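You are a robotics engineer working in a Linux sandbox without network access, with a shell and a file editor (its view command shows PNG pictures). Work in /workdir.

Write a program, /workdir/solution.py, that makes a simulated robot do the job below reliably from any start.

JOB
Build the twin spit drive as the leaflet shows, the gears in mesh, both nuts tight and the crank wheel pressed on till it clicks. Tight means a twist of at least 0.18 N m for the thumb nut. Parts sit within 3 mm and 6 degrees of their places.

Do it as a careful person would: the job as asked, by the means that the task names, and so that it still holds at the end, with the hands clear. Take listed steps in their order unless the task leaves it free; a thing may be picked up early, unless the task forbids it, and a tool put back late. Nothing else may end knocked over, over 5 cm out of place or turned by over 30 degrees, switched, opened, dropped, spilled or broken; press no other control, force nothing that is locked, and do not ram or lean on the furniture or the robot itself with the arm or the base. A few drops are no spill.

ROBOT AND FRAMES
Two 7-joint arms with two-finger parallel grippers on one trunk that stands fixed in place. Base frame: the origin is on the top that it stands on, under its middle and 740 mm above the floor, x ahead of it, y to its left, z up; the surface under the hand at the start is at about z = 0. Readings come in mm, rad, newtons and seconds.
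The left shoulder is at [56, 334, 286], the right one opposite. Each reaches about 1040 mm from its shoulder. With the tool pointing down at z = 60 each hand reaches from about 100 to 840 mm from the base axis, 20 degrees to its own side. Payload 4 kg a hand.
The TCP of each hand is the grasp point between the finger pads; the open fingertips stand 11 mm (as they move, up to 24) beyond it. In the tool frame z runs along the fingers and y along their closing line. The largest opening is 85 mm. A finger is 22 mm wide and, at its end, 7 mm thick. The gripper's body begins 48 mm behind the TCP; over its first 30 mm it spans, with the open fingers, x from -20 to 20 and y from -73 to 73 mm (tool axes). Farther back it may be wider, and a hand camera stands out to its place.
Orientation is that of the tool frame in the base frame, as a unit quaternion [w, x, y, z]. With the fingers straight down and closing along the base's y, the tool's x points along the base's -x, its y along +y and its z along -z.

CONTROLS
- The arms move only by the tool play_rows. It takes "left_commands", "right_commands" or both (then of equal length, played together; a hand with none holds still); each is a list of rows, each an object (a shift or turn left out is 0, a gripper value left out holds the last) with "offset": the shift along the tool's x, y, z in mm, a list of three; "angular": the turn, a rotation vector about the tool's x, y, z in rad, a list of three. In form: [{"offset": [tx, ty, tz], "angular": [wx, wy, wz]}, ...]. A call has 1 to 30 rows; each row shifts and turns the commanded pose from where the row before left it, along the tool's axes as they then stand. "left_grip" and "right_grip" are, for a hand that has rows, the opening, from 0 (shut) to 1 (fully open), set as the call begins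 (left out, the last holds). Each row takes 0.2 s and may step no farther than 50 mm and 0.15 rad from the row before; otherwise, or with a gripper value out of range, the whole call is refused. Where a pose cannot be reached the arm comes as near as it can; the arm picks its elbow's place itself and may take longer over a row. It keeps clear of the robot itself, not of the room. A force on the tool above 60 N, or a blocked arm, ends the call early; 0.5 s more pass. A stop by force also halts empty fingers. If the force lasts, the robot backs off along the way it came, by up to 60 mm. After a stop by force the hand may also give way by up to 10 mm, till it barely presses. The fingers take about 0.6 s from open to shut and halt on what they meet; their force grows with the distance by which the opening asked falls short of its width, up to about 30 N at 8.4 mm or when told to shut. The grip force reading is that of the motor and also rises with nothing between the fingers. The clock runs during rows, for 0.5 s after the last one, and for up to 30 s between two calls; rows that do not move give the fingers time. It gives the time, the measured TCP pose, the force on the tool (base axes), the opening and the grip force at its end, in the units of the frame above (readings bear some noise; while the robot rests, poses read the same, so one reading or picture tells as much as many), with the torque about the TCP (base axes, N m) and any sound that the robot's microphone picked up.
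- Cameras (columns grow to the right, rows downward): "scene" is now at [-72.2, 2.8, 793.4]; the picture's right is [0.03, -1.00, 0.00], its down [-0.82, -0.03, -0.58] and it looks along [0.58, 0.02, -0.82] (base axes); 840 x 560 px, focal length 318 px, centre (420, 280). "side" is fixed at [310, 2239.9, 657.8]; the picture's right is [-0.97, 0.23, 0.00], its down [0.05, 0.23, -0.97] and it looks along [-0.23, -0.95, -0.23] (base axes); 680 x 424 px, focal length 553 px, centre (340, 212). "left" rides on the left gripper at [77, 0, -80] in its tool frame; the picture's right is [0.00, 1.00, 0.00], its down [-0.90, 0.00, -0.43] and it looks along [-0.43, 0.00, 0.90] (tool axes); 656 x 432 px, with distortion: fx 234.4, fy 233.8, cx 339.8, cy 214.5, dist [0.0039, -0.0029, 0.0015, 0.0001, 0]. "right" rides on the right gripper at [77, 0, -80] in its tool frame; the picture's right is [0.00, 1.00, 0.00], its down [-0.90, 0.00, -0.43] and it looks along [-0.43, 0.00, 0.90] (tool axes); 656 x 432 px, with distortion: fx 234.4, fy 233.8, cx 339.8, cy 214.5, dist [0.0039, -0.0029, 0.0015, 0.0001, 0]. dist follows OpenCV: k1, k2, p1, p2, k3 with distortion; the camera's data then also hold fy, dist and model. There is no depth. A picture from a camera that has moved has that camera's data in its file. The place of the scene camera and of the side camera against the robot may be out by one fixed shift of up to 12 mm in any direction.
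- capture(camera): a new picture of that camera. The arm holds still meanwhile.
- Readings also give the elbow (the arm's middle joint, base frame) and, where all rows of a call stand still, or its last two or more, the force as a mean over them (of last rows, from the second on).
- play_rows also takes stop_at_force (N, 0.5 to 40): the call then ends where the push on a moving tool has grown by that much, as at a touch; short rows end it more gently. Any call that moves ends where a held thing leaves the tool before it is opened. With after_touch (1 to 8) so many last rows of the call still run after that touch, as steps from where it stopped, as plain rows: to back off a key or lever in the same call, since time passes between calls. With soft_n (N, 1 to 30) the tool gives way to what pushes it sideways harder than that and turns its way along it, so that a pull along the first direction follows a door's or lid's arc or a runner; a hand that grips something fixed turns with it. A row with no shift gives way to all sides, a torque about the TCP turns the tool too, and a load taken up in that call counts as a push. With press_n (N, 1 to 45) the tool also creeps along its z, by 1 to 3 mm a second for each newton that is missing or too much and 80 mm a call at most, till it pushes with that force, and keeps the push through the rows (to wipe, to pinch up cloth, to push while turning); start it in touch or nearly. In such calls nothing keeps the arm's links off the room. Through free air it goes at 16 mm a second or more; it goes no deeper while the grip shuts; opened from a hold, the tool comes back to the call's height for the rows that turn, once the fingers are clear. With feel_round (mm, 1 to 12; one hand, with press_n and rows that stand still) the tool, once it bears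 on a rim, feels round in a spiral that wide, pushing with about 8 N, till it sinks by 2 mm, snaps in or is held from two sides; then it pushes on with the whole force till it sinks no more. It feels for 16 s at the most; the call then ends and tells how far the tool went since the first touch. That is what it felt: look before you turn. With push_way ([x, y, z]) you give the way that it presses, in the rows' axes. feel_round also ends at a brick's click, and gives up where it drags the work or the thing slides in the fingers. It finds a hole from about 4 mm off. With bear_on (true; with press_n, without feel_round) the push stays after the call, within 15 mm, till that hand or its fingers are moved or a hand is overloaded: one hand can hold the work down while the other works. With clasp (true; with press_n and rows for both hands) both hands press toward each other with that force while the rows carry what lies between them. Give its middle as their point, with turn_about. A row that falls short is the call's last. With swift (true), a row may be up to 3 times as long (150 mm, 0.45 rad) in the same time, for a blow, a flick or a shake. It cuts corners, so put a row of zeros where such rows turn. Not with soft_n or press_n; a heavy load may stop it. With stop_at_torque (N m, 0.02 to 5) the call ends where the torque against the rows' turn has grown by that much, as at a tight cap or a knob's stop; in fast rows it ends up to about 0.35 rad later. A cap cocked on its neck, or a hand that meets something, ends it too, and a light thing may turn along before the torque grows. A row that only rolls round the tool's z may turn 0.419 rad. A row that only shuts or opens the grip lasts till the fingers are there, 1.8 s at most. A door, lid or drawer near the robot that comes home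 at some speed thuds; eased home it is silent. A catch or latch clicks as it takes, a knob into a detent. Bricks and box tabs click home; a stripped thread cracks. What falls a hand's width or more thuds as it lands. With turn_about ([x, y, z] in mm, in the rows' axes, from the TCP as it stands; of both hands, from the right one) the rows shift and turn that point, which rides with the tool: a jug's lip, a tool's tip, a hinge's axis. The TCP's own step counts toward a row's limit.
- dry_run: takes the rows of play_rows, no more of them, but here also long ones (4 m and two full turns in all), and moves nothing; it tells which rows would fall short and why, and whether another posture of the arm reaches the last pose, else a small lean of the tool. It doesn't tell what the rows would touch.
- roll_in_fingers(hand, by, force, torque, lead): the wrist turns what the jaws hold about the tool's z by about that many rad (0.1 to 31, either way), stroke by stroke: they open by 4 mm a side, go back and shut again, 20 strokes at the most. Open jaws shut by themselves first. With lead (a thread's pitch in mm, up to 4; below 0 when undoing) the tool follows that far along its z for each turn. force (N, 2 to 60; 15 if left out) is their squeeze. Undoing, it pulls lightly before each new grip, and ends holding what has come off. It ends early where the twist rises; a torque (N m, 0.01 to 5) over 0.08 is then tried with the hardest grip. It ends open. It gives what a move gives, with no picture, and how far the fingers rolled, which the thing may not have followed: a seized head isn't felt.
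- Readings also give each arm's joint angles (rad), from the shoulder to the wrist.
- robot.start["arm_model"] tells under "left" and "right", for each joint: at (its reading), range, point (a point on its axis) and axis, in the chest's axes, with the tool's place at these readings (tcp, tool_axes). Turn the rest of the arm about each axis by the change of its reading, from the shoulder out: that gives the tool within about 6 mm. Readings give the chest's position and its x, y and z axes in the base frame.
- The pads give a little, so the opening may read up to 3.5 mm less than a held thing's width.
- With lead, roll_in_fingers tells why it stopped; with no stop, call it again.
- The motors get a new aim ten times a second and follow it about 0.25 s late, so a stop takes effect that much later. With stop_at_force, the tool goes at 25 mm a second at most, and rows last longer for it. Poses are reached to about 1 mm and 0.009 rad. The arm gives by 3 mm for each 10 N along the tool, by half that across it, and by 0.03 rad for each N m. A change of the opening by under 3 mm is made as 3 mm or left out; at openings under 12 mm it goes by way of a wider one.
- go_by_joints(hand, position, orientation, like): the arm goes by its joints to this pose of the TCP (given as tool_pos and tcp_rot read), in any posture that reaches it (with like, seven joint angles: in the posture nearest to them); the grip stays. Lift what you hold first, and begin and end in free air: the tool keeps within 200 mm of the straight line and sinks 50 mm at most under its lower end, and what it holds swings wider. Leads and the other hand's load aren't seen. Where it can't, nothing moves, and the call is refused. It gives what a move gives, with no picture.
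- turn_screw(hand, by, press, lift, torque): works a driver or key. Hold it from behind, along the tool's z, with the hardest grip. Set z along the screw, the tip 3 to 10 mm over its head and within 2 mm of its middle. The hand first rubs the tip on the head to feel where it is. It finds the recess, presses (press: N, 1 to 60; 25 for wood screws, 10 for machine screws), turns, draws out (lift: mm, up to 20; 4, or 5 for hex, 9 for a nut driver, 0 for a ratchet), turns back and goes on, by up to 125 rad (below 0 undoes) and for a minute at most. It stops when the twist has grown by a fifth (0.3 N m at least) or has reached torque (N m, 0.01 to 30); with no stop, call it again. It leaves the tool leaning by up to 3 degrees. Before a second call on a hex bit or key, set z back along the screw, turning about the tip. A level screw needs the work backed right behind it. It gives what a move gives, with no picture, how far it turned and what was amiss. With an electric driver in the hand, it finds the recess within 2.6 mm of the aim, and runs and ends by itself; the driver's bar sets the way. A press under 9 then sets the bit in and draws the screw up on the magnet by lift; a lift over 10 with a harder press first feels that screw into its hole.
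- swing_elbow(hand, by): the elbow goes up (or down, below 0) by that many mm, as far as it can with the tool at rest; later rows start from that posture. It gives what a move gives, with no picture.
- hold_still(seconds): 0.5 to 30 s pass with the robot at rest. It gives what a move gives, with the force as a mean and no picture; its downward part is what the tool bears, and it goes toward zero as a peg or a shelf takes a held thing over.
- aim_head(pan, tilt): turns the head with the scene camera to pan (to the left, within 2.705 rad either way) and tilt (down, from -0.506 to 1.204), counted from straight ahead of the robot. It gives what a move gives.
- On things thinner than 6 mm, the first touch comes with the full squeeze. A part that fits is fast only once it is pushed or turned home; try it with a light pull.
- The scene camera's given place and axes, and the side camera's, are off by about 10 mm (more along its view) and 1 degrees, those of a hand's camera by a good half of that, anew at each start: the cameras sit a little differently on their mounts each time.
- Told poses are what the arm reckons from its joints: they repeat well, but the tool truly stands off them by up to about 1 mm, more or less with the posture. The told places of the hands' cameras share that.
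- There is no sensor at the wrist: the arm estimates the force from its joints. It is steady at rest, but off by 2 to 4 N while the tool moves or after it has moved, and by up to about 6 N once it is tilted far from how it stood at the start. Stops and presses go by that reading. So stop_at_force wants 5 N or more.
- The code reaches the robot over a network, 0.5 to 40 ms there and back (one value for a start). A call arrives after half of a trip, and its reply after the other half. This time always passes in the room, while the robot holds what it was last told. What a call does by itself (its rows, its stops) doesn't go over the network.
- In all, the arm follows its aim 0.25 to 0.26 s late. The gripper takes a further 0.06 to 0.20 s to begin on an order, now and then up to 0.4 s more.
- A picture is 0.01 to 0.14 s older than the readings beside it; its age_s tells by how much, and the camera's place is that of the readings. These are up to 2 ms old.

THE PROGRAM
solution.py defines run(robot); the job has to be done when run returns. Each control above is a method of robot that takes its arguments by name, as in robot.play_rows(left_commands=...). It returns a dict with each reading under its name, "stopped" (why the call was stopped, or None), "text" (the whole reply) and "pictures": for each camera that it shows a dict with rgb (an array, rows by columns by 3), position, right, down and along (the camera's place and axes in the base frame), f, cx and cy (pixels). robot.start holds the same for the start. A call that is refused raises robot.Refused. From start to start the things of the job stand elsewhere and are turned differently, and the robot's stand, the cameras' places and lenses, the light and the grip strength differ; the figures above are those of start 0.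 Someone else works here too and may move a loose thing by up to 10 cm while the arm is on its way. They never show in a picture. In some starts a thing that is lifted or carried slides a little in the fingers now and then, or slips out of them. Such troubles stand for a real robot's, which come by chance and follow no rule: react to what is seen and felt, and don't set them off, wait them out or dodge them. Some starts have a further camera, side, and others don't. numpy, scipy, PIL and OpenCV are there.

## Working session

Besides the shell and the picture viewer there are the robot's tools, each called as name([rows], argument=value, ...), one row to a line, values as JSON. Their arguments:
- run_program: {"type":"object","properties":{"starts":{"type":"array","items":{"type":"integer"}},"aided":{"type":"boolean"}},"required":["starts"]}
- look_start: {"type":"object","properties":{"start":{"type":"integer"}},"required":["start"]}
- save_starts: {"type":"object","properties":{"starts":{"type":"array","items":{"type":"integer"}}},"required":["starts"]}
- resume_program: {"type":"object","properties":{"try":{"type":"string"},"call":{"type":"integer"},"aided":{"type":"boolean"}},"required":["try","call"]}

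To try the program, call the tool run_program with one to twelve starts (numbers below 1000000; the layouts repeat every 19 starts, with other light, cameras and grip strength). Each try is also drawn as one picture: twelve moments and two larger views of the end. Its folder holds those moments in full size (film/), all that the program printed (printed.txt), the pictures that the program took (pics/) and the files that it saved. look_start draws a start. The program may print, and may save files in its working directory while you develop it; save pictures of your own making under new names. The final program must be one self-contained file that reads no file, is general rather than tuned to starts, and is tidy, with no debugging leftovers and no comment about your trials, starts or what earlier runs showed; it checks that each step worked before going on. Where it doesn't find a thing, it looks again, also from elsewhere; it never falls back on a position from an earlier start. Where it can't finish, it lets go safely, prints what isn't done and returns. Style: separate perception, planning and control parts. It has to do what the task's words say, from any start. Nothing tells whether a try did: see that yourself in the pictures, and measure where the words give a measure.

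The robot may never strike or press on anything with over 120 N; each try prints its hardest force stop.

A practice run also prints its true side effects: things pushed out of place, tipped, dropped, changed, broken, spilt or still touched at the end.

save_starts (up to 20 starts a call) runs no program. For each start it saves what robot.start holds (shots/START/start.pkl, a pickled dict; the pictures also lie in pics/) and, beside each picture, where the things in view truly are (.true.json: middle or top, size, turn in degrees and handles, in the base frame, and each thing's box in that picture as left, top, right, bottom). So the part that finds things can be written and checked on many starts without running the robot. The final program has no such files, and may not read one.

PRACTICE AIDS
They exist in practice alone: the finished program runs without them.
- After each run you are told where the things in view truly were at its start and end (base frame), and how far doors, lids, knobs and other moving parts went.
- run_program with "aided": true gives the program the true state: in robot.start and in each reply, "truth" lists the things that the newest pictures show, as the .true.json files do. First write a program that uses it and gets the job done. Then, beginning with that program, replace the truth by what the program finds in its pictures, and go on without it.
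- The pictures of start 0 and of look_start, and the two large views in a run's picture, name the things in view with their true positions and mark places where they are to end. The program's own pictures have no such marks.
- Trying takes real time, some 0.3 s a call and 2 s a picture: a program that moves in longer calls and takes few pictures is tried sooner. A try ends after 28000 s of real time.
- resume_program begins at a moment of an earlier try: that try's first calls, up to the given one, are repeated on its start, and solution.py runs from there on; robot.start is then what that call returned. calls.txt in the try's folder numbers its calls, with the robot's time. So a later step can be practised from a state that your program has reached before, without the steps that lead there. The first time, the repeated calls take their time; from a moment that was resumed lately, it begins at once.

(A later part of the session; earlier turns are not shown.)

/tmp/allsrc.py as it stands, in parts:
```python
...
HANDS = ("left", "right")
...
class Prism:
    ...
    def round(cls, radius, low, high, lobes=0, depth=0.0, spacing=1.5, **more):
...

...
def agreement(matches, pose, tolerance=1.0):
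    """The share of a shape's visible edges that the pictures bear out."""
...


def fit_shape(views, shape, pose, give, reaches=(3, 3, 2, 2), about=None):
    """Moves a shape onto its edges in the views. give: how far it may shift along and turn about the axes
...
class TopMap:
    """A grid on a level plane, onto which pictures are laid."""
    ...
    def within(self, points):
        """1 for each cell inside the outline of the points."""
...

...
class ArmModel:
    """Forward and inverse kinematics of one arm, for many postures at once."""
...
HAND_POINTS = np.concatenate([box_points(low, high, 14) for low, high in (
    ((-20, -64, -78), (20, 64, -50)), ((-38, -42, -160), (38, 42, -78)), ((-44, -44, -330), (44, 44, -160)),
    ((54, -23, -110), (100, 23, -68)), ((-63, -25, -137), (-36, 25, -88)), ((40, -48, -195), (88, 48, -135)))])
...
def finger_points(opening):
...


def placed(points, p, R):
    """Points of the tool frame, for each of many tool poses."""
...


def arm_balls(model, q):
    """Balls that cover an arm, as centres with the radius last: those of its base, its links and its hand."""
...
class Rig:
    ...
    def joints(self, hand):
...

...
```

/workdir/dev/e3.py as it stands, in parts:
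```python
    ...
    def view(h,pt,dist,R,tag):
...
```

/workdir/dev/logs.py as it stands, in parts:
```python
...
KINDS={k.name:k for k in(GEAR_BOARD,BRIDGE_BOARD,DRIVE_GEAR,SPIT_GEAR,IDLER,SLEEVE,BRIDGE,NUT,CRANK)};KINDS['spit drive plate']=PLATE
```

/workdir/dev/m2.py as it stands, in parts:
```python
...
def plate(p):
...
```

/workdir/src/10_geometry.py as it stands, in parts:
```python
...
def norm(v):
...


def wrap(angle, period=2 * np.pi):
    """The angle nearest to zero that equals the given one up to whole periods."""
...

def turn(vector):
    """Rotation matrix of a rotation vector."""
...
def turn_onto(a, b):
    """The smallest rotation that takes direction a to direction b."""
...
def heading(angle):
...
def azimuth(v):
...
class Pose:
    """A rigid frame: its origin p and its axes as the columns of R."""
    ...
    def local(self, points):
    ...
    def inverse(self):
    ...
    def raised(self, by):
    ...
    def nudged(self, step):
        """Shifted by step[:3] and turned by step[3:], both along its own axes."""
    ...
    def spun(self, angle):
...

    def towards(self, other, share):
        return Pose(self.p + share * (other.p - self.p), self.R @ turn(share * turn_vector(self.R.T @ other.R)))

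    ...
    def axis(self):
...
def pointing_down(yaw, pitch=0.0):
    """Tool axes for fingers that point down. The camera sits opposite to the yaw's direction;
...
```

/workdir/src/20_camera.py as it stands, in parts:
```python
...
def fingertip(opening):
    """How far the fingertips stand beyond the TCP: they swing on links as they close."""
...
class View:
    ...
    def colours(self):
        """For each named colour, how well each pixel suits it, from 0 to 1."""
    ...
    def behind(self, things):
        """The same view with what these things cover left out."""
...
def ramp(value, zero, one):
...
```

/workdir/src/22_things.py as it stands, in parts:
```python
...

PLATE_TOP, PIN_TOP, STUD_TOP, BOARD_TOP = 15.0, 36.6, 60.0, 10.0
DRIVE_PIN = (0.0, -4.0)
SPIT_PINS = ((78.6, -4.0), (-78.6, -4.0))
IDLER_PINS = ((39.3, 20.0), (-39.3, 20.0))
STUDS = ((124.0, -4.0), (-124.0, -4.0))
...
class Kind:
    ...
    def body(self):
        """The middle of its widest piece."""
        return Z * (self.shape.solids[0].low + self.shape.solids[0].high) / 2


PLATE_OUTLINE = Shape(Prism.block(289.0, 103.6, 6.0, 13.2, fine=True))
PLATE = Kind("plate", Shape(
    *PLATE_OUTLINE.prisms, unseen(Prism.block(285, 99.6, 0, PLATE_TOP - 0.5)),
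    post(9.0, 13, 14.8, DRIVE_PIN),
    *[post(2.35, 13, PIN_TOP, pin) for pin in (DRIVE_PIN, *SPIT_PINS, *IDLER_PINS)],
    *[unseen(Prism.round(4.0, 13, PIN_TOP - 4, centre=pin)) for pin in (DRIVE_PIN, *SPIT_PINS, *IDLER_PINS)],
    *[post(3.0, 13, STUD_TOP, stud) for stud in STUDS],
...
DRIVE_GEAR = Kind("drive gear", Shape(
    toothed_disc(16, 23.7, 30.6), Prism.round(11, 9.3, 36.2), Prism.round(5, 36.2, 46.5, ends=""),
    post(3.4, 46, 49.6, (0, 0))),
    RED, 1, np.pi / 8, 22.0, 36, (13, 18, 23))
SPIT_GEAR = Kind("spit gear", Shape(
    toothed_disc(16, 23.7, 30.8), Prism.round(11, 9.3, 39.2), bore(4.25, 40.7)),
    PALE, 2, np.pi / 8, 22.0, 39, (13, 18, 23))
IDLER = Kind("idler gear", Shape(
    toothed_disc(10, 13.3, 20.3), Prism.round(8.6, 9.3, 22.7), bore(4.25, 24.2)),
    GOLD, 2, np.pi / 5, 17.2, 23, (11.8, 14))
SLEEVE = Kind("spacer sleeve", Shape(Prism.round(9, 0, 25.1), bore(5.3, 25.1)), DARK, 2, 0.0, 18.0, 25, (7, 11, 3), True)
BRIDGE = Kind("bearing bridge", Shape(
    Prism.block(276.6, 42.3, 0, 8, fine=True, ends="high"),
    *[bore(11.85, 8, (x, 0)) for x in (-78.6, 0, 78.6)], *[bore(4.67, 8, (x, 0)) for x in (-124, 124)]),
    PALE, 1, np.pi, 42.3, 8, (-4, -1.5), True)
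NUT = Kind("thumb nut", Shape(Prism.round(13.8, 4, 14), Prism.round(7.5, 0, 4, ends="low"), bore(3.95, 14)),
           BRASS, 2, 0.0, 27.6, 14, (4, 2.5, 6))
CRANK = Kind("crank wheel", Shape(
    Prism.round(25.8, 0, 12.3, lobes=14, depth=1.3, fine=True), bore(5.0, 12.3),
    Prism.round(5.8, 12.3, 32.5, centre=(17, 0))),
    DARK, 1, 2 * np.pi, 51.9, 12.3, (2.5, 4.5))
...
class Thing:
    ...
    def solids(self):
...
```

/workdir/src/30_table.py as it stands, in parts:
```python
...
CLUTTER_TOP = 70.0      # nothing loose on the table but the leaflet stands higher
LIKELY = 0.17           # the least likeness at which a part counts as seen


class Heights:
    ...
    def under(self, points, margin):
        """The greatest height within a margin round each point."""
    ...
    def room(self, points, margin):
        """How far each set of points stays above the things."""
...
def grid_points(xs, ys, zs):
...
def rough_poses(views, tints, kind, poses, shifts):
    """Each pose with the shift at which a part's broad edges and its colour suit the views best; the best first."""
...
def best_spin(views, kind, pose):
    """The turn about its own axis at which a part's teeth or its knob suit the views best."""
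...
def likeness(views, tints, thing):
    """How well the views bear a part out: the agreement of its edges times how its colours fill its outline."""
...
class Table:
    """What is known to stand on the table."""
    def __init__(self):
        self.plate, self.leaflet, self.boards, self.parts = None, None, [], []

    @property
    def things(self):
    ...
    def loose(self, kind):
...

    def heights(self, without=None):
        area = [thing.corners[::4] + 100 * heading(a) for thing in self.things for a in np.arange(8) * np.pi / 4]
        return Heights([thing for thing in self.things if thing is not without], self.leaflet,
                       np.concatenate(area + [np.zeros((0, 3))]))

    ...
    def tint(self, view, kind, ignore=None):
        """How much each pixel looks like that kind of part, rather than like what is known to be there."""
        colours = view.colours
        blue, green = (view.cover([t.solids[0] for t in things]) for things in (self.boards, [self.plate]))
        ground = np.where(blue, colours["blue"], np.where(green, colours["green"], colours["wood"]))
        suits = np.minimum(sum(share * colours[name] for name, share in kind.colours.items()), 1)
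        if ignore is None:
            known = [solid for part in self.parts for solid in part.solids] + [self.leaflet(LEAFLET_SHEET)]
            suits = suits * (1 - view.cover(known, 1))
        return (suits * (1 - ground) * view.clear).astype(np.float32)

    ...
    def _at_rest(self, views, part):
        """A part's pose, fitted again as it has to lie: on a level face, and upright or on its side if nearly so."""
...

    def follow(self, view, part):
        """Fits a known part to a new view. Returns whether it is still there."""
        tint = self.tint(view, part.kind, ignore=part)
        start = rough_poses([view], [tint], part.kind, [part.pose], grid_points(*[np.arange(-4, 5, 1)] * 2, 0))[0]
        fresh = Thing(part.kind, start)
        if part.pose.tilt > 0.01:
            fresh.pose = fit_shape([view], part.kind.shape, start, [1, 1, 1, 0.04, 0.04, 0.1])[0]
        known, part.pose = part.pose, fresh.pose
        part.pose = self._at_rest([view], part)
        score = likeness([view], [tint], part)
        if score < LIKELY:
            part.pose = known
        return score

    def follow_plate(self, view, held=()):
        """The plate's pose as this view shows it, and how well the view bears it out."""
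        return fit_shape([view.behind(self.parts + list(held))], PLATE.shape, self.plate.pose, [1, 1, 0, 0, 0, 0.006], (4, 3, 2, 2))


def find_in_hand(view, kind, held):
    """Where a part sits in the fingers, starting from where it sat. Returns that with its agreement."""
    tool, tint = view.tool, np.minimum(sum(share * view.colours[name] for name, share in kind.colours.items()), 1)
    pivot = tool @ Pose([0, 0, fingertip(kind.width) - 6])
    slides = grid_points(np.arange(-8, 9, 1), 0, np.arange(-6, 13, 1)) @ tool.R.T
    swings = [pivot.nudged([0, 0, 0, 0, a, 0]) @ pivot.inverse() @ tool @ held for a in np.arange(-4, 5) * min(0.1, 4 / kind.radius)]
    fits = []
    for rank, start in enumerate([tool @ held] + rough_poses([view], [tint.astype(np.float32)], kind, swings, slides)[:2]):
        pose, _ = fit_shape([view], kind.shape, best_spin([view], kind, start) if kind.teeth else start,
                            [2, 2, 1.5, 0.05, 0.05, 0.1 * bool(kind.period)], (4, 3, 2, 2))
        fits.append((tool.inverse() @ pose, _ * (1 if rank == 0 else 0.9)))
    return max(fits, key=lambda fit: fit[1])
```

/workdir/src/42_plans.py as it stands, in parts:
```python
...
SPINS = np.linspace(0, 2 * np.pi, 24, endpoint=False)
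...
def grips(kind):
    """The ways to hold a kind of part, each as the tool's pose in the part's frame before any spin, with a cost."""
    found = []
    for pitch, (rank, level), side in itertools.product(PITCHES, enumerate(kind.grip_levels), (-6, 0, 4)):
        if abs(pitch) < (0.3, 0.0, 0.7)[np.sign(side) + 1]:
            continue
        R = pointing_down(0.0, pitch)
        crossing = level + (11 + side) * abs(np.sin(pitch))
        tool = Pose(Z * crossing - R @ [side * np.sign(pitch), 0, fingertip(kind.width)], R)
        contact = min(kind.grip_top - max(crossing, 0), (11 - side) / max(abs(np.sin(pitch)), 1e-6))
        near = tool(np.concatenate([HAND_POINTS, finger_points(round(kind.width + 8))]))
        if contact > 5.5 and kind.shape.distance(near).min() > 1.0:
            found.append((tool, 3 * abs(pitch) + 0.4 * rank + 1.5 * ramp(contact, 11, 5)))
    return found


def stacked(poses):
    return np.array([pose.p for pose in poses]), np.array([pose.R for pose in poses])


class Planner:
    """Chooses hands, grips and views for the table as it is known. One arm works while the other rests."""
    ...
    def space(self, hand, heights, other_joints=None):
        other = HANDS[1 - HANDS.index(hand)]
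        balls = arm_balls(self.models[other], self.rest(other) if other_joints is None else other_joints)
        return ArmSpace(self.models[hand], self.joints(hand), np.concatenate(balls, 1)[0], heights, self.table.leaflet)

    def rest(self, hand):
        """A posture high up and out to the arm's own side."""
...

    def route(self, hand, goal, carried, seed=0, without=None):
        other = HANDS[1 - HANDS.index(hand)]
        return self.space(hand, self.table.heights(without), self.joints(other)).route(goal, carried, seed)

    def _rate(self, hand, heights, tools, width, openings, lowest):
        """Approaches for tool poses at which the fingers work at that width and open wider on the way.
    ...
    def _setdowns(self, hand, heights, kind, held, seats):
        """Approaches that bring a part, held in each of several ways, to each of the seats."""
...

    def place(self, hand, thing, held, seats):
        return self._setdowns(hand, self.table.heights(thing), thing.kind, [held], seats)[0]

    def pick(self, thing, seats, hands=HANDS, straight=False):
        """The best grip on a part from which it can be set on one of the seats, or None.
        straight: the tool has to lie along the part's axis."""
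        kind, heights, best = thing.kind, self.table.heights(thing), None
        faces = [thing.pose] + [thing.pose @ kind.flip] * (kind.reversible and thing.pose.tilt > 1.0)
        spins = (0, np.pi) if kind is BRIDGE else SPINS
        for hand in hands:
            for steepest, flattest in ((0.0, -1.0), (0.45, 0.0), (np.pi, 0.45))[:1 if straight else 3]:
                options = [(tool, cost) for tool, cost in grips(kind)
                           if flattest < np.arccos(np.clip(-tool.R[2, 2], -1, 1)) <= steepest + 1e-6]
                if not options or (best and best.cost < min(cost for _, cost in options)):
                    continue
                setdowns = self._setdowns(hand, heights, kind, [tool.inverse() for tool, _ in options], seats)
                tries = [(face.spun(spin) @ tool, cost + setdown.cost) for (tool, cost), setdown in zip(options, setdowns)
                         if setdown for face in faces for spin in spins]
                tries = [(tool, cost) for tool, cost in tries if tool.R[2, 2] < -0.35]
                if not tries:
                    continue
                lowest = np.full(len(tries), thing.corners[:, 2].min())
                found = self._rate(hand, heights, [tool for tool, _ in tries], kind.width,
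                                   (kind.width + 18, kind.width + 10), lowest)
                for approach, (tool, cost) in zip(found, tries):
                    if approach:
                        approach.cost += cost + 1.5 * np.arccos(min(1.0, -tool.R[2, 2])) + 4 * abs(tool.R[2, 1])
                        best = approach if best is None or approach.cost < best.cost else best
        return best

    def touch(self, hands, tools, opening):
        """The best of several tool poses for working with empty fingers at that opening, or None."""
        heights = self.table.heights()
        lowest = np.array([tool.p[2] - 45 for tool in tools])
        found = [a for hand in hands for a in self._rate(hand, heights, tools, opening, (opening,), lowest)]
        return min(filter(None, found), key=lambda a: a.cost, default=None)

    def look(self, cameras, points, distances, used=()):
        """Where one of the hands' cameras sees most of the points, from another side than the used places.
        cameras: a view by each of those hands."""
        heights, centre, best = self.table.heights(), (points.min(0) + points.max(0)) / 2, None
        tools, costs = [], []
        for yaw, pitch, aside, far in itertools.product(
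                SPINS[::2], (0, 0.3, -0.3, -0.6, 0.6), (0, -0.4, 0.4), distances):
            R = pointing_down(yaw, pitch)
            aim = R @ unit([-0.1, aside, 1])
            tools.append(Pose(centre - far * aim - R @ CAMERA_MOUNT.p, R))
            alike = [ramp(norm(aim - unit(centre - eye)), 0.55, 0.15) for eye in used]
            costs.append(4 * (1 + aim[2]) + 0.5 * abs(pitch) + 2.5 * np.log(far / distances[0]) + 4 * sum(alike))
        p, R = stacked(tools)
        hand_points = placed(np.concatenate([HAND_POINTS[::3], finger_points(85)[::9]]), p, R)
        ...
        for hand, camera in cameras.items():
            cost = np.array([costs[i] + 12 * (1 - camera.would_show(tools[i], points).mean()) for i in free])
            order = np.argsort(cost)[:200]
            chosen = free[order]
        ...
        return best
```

```bash
cd /workdir; python - <<'EOF'
import re
p='src/10_geometry.py';s=open(p).read()
s=s.replace('''    def towards(self, other, share):''','''    def spun_like(self, other, period=0.0):
        """Spun by whole periods, or by any angle if there is none, as near as can be to another frame's turn."""
        angle = azimuth((self.R.T @ turn_onto(other.axis, self.axis) @ other.R)[:, 0])
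        return self.spun(angle - (wrap(angle, period) if period else 0.0))

    def towards(self, other, share):''')
open(p,'w').write(s)

p='src/22_things.py';s=open(p).read()
s=s.replace("PLATE_TOP, PIN_TOP, STUD_TOP, BOARD_TOP = 15.0, 36.6, 60.0, 10.0","PLATE_TOP, PIN_TOP, STUD_TOP, SHAFT_TOP, BOARD_TOP = 15.0, 36.6, 60.0, 65.0, 10.0")
open(p,'w').write(s)

p='src/30_table.py';s=open(p).read()
i=s.index("    def follow(self, view, part):")
s=s[:i]+'''    def follow(self, view, part):
        """Fits a known loose part to a new view. Returns its likeness, and keeps the old pose if that is poor."""
        known, tint = part.pose, self.tint(view, part.kind, ignore=part)
        part.pose = rough_poses([view], [tint], part.kind, [known], grid_points(*[np.arange(-4, 5)] * 2, 0))[0]
        if known.tilt > 0.01:
            part.pose = fit_shape([view], part.kind.shape, part.pose, [1, 1, 1, 0.04, 0.04, 0.1])[0]
        part.pose = self._at_rest([view], part)
        score = likeness([view], [tint], part)
        if score < STILL_THERE:
            part.pose = known
        return score

    def follow_plate(self, view, held=()):
        """The plate's pose as a view shows it, which takes out the small error of the arm that holds the camera."""
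        pose, score = fit_shape([view.behind(self.parts + list(held))], PLATE.shape, self.plate.pose,
                                [1, 1, 0.7, 0, 0, 0.006], (4, 3, 2, 2))
        return pose if score > 0.2 else self.plate.pose

    def follow_teeth(self, view, held):
        """Brings the turn of the fitted gears up to date."""
        for gear in [part for part in self.parts if part.fitted and part.kind.teeth]:
            views = [view.behind([held] + [part for part in self.parts if part is not gear and part.fitted])]
            start = best_spin(views, gear.kind, gear.pose)
            pose, score = fit_shape(views, gear.kind.shape, start, [0.7, 0.7, 0, 0, 0, 0.1])
            if score > 0.25:
                gear.pose = gear.pose.spun_like(pose)

    def on_post(self, view, kind, home, highest):
        """The part that a view shows on a pin, stud or shaft, up to some way above its home, and its likeness."""
        tint = self.tint(view, kind, ignore=kind)
        poses = [home.raised(rise) for rise in np.arange(0, highest + 2, 2)]
        parts = [Thing(kind, fit_shape([view], kind.shape, best_spin([view], kind, pose), [0.4, 0.4, 2, 0.02, 0.02, 0.1])[0])
                 for pose in [home] + rough_poses([view], [tint], kind, poses, np.zeros((1, 3)))[:2]]
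        return max(((part, likeness([view], [tint], part)) for part in parts), key=lambda entry: entry[1])


def squared_up(kind, held):
    """How a part sits once the pads have closed on it: midway between them and parallel to their faces."""
    level = min(kind.grip_top, max(0.0, held.local([0, 0, fingertip(kind.width) - 5])[2]))
    R = turn_onto(held.axis, held.axis * [1, 0, 1]) @ held.R
    if kind is BRIDGE:
        R = turn_onto(R[:, 1], Y * np.sign(R[1, 1])) @ R
    return Pose(held(Z * level) * [1, 0, 1] - R[:, 2] * level, R)


def find_in_hand(view, kind, held):
    """Where a part sits in the fingers, starting from where it sat. Returns that with its agreement."""
    tool, tint = view.tool, kind.suits(view).astype(np.float32)
    pivot = Pose([0, 0, fingertip(kind.width) - 6])
    slides = grid_points(np.arange(-8, 9), 0, np.arange(-6, 13)) @ tool.R.T
    swings = [tool @ pivot.nudged([0, 0, 0, 0, angle, 0]) @ pivot.inverse() @ squared_up(kind, held)
              for angle in np.arange(-4, 5) * min(0.1, 4 / kind.radius)]
    give = [2, 0.4, 2, 0.01, min(0.06, 3 / kind.radius), 0.01 if kind is BRIDGE else 0.1 * bool(kind.period)]
    fits = []
    for rank, start in enumerate([swings[4]] + rough_poses([view], [tint], kind, swings, slides)[:2]):
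        start = best_spin([view], kind, start) if kind.teeth else start
        axes = np.column_stack([np.cross(tool.R[:, 1], start.axis), tool.R[:, 1], start.axis])
        pose, score = fit_shape([view], kind.shape, start, give, (4, 3, 2, 2), Pose(start(kind.body), axes))
        fits.append((tool.inverse() @ pose, score * (0.9 if rank else 1.0)))
    return max(fits, key=lambda fit: fit[1])
'''
s=s.replace('''LIKELY = 0.17           # the least likeness at which a part counts as seen
''','''LIKELY = 0.17           # the least likeness at which a part counts as found
STILL_THERE = 0.1       # the least at which it counts as seen where it is expected
''')
s=s.replace('''        suits = np.minimum(sum(share * colours[name] for name, share in kind.colours.items()), 1)
        if ignore is None:''','''        suits = kind.suits(view)
        if ignore is None:''')
s=s.replace('''        self.plate, self.leaflet, self.boards, self.parts = None, None, [], []
''','''        self.plate, self.leaflet, self.boards, self.parts = None, None, [], []
        self.last_known = {}
''')
s=s.replace('''    def heights(self, without=None):''','''    def forget(self, part):
        self.parts.remove(part)
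        self.last_known[part.kind] = part.centre

    def heights(self, without=None):''')
open(p,'w').write(s)

p='src/22_things.py';s=open(p).read()
s=s.replace('''        return Z * (self.shape.solids[0].low + self.shape.solids[0].high) / 2
''','''        return Z * (self.shape.solids[0].low + self.shape.solids[0].high) / 2

    def suits(self, view):
        """How well each pixel of a view suits its colours."""
        return np.minimum(sum(share * view.colours[name] for name, share in self.colours.items()), 1)
''')
open(p,'w').write(s)

p='src/42_plans.py';s=open(p).read()
s=s.replace('''    def route(self, hand, goal, carried, seed=0, without=None):
        other = HANDS[1 - HANDS.index(hand)]
        return self.space(hand, self.table.heights(without), self.joints(other)).route(goal, carried, seed)
''','''    def route(self, hand, goal, carried, seed):
        return self.space(hand, self.table.heights(), self.joints(other(hand))).route(goal, carried, seed)
''')
s=s.replace('''        other = HANDS[1 - HANDS.index(hand)]
        balls = arm_balls(self.models[other], self.rest(other) if other_joints is None else other_joints)''','''        balls = arm_balls(self.models[other(hand)], self.rest(other(hand)) if other_joints is None else other_joints)''')
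s=s.replace('''def stacked(poses):''','''def other(hand):
    return HANDS[1 - HANDS.index(hand)]


def stacked(poses):''')
s=s.replace('''    def place(self, hand, thing, held, seats):
        return self._setdowns(hand, self.table.heights(thing), thing.kind, [held], seats)[0]

    def pick(self, thing, seats, hands=HANDS, straight=False):
        """The best grip on a part from which it can be set on one of the seats, or None.
        straight: the tool has to lie along the part's axis."""''','''    def place(self, hand, kind, held, seats):
        """The best way to set a held part on one of the seats, or None."""
        return self._setdowns(hand, self.table.heights(), kind, [held], seats)[0]

    def pick(self, thing, seats):
        """The best grip on a part from which it can be set on one of the seats, or None."""''')
s=s.replace('''        for hand in hands:
            for steepest, flattest in ((0.0, -1.0), (0.45, 0.0), (np.pi, 0.45))[:1 if straight else 3]:''','''        for hand in HANDS:
            for steepest, flattest in ((0.01, -1.0), (0.45, 0.01), (np.pi, 0.45)):''')
s=s.replace('''    def touch(self, hands, tools, opening):''','''    def touch(self, tools, opening):''').replace("found = [a for hand in hands for a in self._rate(hand, heights, tools, opening","found = [a for hand in HANDS for a in self._rate(hand, heights, tools, opening")
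s=s.replace("costs[i] + 12 * (1 - camera","costs[i] + 20 * (1 - camera")
s=s.replace('''            found.append((tool, 3 * abs(pitch) + 0.4 * rank + 1.5 * ramp(contact, 11, 5)))
    return found''','''            found.append((tool, 3 * abs(pitch) + 0.4 * rank + 1.5 * ramp(contact, 11, 5)))
    if kind is SLEEVE:
        across = pointing_down(0.0, np.pi / 2)
        found.append((Pose(kind.body - across @ [0, 0, fingertip(kind.width) - 5], across), 3.0))
    return found''')
open(p,'w').write(s)
EOF
cat > src/43_steps.py <<'EOF'
# ======================================================================================
# Planning: the leaflet's steps
# ======================================================================================

@dataclass(eq=False)
class Seat:
    """A place on the plate, and the kind of part that goes there."""
    kind: Kind
    spot: tuple
    foot: float             # the height of the part's foot once it is home
    entry: float            # the top of the pin, stud or shaft that it goes onto
    rest: float             # how far above its home it comes to rest, before it is screwed or pressed on


SEATS = [Seat(kind, spot, *heights) for kind, spots, *heights in (
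    (DRIVE_GEAR, [DRIVE_PIN], PLATE_TOP, PIN_TOP, 0.0),
    (SPIT_GEAR, SPIT_PINS, PLATE_TOP, PIN_TOP, 0.0),
    (IDLER, IDLER_PINS, PLATE_TOP, PIN_TOP, 0.0),
    (SLEEVE, STUDS, PLATE_TOP, STUD_TOP, 0.0),
    (BRIDGE, [DRIVE_PIN], 40.0, SHAFT_TOP, 0.0),
    (NUT, STUDS, 48.0, STUD_TOP, 8.0),
    (CRANK, [DRIVE_PIN], 53.0, SHAFT_TOP, 1.3)) for spot in spots]


def meshed(gear, kind, place):
    """The pose at a place in which a gear of that kind meshes with a given gear."""
    bearing = azimuth(place - gear.pose.p)
    phase = gear.kind.teeth * (bearing - gear.pose.yaw)
    return Pose(place, turn(Z * (bearing + np.pi - (np.pi - phase) / kind.teeth)))


def home_pose(table, seat, plate):
    """A part's pose on its seat, and the turn after which it fits again, which is 0 if any turn does.
    A spit gear is turned so that the idler will find room between its teeth and those of the drive gear."""
    kind, pose = seat.kind, plate @ Pose([*seat.spot, seat.foot])
    if kind not in (SPIT_GEAR, IDLER):
        return pose, np.pi * (kind is BRIDGE)
    gears = [part for part in table.parts if part.fitted and part.kind.teeth]
    if kind is SPIT_GEAR:
        pin = min((plate([*pin, PLATE_TOP]) for pin in IDLER_PINS), key=lambda pin: norm(pin - pose.p))
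        gears = [Thing(IDLER, meshed(gear, IDLER, pin)) for gear in gears if gear.kind is DRIVE_GEAR]
    turns = [meshed(gear, kind, pose.p) for gear in gears if 35 < norm(gear.pose.p - pose.p) < 55] or [pose]
    return turns[0].spun(wrap(turns[-1].yaw - turns[0].yaw, kind.period) / 2), kind.period


def all_turns(pose, period=0.0):
    return [pose.spun(angle) for angle in (np.arange(0, 2 * np.pi - 0.01, period) if period else SPINS)]


def free_places(table, kind, without=None):
    """Bare places between the plate and the boards where a part can be set down and taken again; the nearest first."""
    corners = np.concatenate([thing.corners for thing in [table.plate] + table.boards])
    grid = TopMap(corners.min(0)[:2], corners.max(0)[:2], 10, 0)
    heights, points, places = table.heights(without), grid.points[grid.within(corners) > 0], []
    points[:, 2] = heights.under(points, 0)
    rim = points[:, None] + min(kind.radius + 6, 40) * heading(SPINS)
    level = (heights.under(rim, 0).min(1) == points[:, 2]) & (points[:, 2] <= BOARD_TOP)
    for margin in (40, 28, 18):
        bare = points[level & (heights.under(points, min(round(kind.radius) + margin, 80)) == points[:, 2])]
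        for point in sorted(bare, key=lambda point: norm(point - table.plate.pose.p)):
            if all(norm(point - place) > 60 for place in places):
                places.append(point)
    return places


def resting_poses(kind, place):
    """Groups of poses in which a part may be left at a place: upright, and a sleeve also on its side."""
    groups = [all_turns(Pose(place))]
    if kind is SLEEVE:
        lying = Pose(Z * kind.radius - X * kind.height / 2, turn(Y * np.pi / 2))
        groups += [[Pose(place).spun(yaw + half) @ lying for half in (0, np.pi)] for yaw in SPINS[:12:3]]
    return groups


EOF
cat > dev/p1.py <<'EOF'
from logs import *
def models_of(s):
    st=pickle.load(open(f'/workdir/shots/{s}/start.pkl','rb'))
    chest=Pose(st['chest position'],np.array(st['chest axes']).T)
    return st,{h:ArmModel(st['arm_model'][h],chest) for h in HANDS}
def table_of(s):
    pp,lf,bs=pickle.load(open(f'/tmp/sv/b{s}','rb'))
    T=Table();T.plate=Thing(PLATE,pp);T.leaflet=lf;T.boards=[Thing(KINDS[n],p) for n,p in bs]
    T.parts=[Thing(KINDS[n],p) for n,p in pickle.load(open(f'/tmp/sv/p{s}','rb'))];return T
if __name__=='__main__':
  for s in map(int,sys.argv[1:]):
    st,M=models_of(s);T=table_of(s);J={h:np.array(st[h+'_joint angles']) for h in HANDS}
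    P=Planner(M,T,J.get);out=[];t0=time.time();tt=0
    def go(h,q,carried):
        global tt
        o=other(h);n=''
        for hh,qq,c in((o,P.rest(o),finger_points(85)[::9]),(h,q,carried)):
            if np.abs(J[hh]-qq).max()<.01: continue
            r=P.route(hh,qq,c,0)
            if r is None: n+='X'
            else:
                n+=str(len(r));tt+=np.abs(np.diff([J[hh]]+r,axis=0)).max(1).sum()/.35
            J[hh]=qq
        return n
    for seat in SEATS:
        k=seat.kind;home,per=home_pose(T,seat,T.plate.pose);home=home.raised(seat.rest)
        th=T.loose(k)[0];a=P.pick(th,all_turns(home,per if k is BRIDGE else 0))
        if a is None: out.append(k.name[:5]+f' NONE({np.degrees(th.pose.tilt):.0f}) free{len(free_places(T,k,th))}');th.fitted=True;th.pose=home;continue
        face=th.pose if (a.tool.inverse()@th.pose).R[2,2]<0 else th.pose@k.flip
        held=a.tool.inverse()@face
        n=go(a.hand,a.joints,finger_points(round(a.opening))[::9]);T.parts.remove(th)
        b=P.place(a.hand,k,held,all_turns(home,per))
        if b: n+='/'+go(a.hand,b.joints,np.concatenate([finger_points(round(k.width))[::9],held(k.shape.corners[::5])]))
        th.fitted=True;th.pose=home;T.parts.append(th);x=''
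        if k is NUT:
            tools=[Pose(home(Z*(4+fingertip(k.width))),pointing_down(y)) for y in SPINS]
            c=P.touch(tools,41);p,R=stacked(tools);H=T.heights()
            x=f" T{c.hand[0]}{c.cost:.1f} room{H.room(placed(HAND_POINTS,p,R),10).min():.0f}" if c else ' NOTOUCH'
            th.pose=home.raised(-8)
        pi=np.degrees(np.arccos(min(1,-held.R[2,2])));ti=np.degrees(np.pi-a.tool.tilt)
        out.append(f"{k.name[:3]} {a.hand[0]}{a.cost:.0f}"+(f" p{pi:.0f}t{ti:.0f}" if pi+ti>1 else '')+(' '+n if 'X' in n else '')+('' if b else ' NOPLACE')+x)
    print(s,round(time.time()-t0),'s tr',round(tt),'|'.join(out),flush=True)
EOF
export OMP_NUM_THREADS=1 OPENBLAS_NUM_THREADS=1
python dev/p1.py 0 1 3 5 21 25 26 27 > /tmp/a.txt 2>&1 & python dev/p1.py 28 29 30 31 32 34 36 37 > /tmp/b.txt 2>&1; wait; cat /tmp/a.txt /tmp/b.txt
```

```text
0 43 s tr 76 dri r2|spi r1|spi r2|idl r3|idl r4 p12t12|spa l4|spa r16 p45t45|bea l4|thu l2 p0t11 Tl0.4 room64|thu l3 Tl1.2 room64|cra l4 p12t13
1 47 s tr 51 dri l2|spi l1|spi l3|idl l2|idl l2|spa l5 p12t12|space NONE(90) free28|bea l5 p12t12|thu l5 p12t12 Tl0.3 room64|thu l6 p24t24 Tl1.2 room64|cra l8 p36t36
3 60 s tr 84 dri l4 p12t12|spi l4 p12t12|spi l4 p12t4|idler NONE(0) free20|idl r5 p0t24|spa r5 p12t12|spa r3|bea r4|thu r4 p12t12 Tr1.6 room64|thu r5 p12t15 Tr0.6 room64|cra r5 p24t24
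5 52 s tr 98 dri l3 p12t12|spi l3 p12t12|spi l5 p36t22|idl l3|idl l6 p24t24|spa l14 p55t55|space NONE(90) free24|bea r5 p0t2|thu r3 Tr0.6 room64|thu r4 Tl1.0 room64|cra r3
21 53 s tr 62 dri r2|spi l3 p0t16|spi r3 p0t16|idl r3|idl r3|spa l5 p12t12|spa l3|bea l2|thu l2 Tl0.5 room64|thu l5 p12t11 Tl0.6 room64|cra l2
25 47 s tr 59 dri r2|spi r2|spi r3 p12t12|idl r3|idl r5 p24t2|spa l4|spa l3|bea l2|thu l2 Tl0.4 room64|thu l4 p12t28 Tl0.4 room64|cra l2
26 43 s tr 68 dri r2|spi r2|spi r1|idl r2|idl r2|spa r3|spa r10 p45t45|bea r3|thu r2 Tr0.6 room64|thu l5 p12t12 Tr0.9 room64|cra l2
27 53 s tr 66 dri r2|spi r1|spi r3 p12t5|idl r2|idl r6 p36t11|spa l4|spa l4|bea l4|thu l2 Tl0.5 room64|thu l3 Tl0.9 room64|cra l2
28 44 s tr 64 dri r2|spi r2|spi r2|idl r4|idl r2|spa r5 p24t24|spa l5|bea l5|thu l3 Tl1.0 room24|thu l5 p24t17 Tr1.6 room64|cra l3
29 46 s tr 72 dri r2|spi l4|spi l1|idl l3|idl l2|spa l4|spa l11 p45t45|bea l3|thu l4 p12t12 Tl0.9 room64|thu l6 p24t13 Tl0.6 room34|cra l5 p24t24
30 41 s tr 65 dri l2|spi l2|spi l1|idl l2|idl l5 p24t1|spa l4|spa l16 p45t45|bea l4|thu l2 Tl0.4 room44|thu l4 p12t12 Tl0.9 room64|cra l2
31 48 s tr 80 dri l2|spi l1|spi l4 p24t24|idl l3|idl l6 p24t9|spa r16 p55t36|spa r6 p24t24|bea r4|thumb NONE(47) free24|thu r4 p12t12 Tl0.8 room64|cra r3
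32 51 s tr 82 dri l4 p12t12|spi l4 p12t12|spi l6 p12t9|idl l3|idl l5 p24t3|spa r5 p12t12|spa r5 p12t12|bea r3|thu r2 Tr0.3 room63|thu r2 Tr0.2 room64|cra r3
34 58 s tr 64 dri r3|spi r3|spi r3 p0t15|idl r3|idl r4 p12t12|spa l4|spa l3|beari NONE(0) free3|thu l3 Tl1.9 room64|thu l6 p36t5 Tr0.9 room64|cra l2
36 44 s tr 55 dri l2|spi l2|spi l1|idl l2|idl l2|spa l5 p12t12|spa l4|bea l4 p12t12|thu l5 p24t24 Tl1.0 room64|thumb NONE(49) free20|cra l9 p36t24
37 57 s tr 74 dri r2|spi r2|spi r3 p0t16|idl r3|idl r3|spa r5 p24t24|spa r9 p45t45|bea l4|thu l4 p12t12 Tr1.6 room64|thu l6 p36t9 Tl0.9 room64|cra l5 p24t3
```

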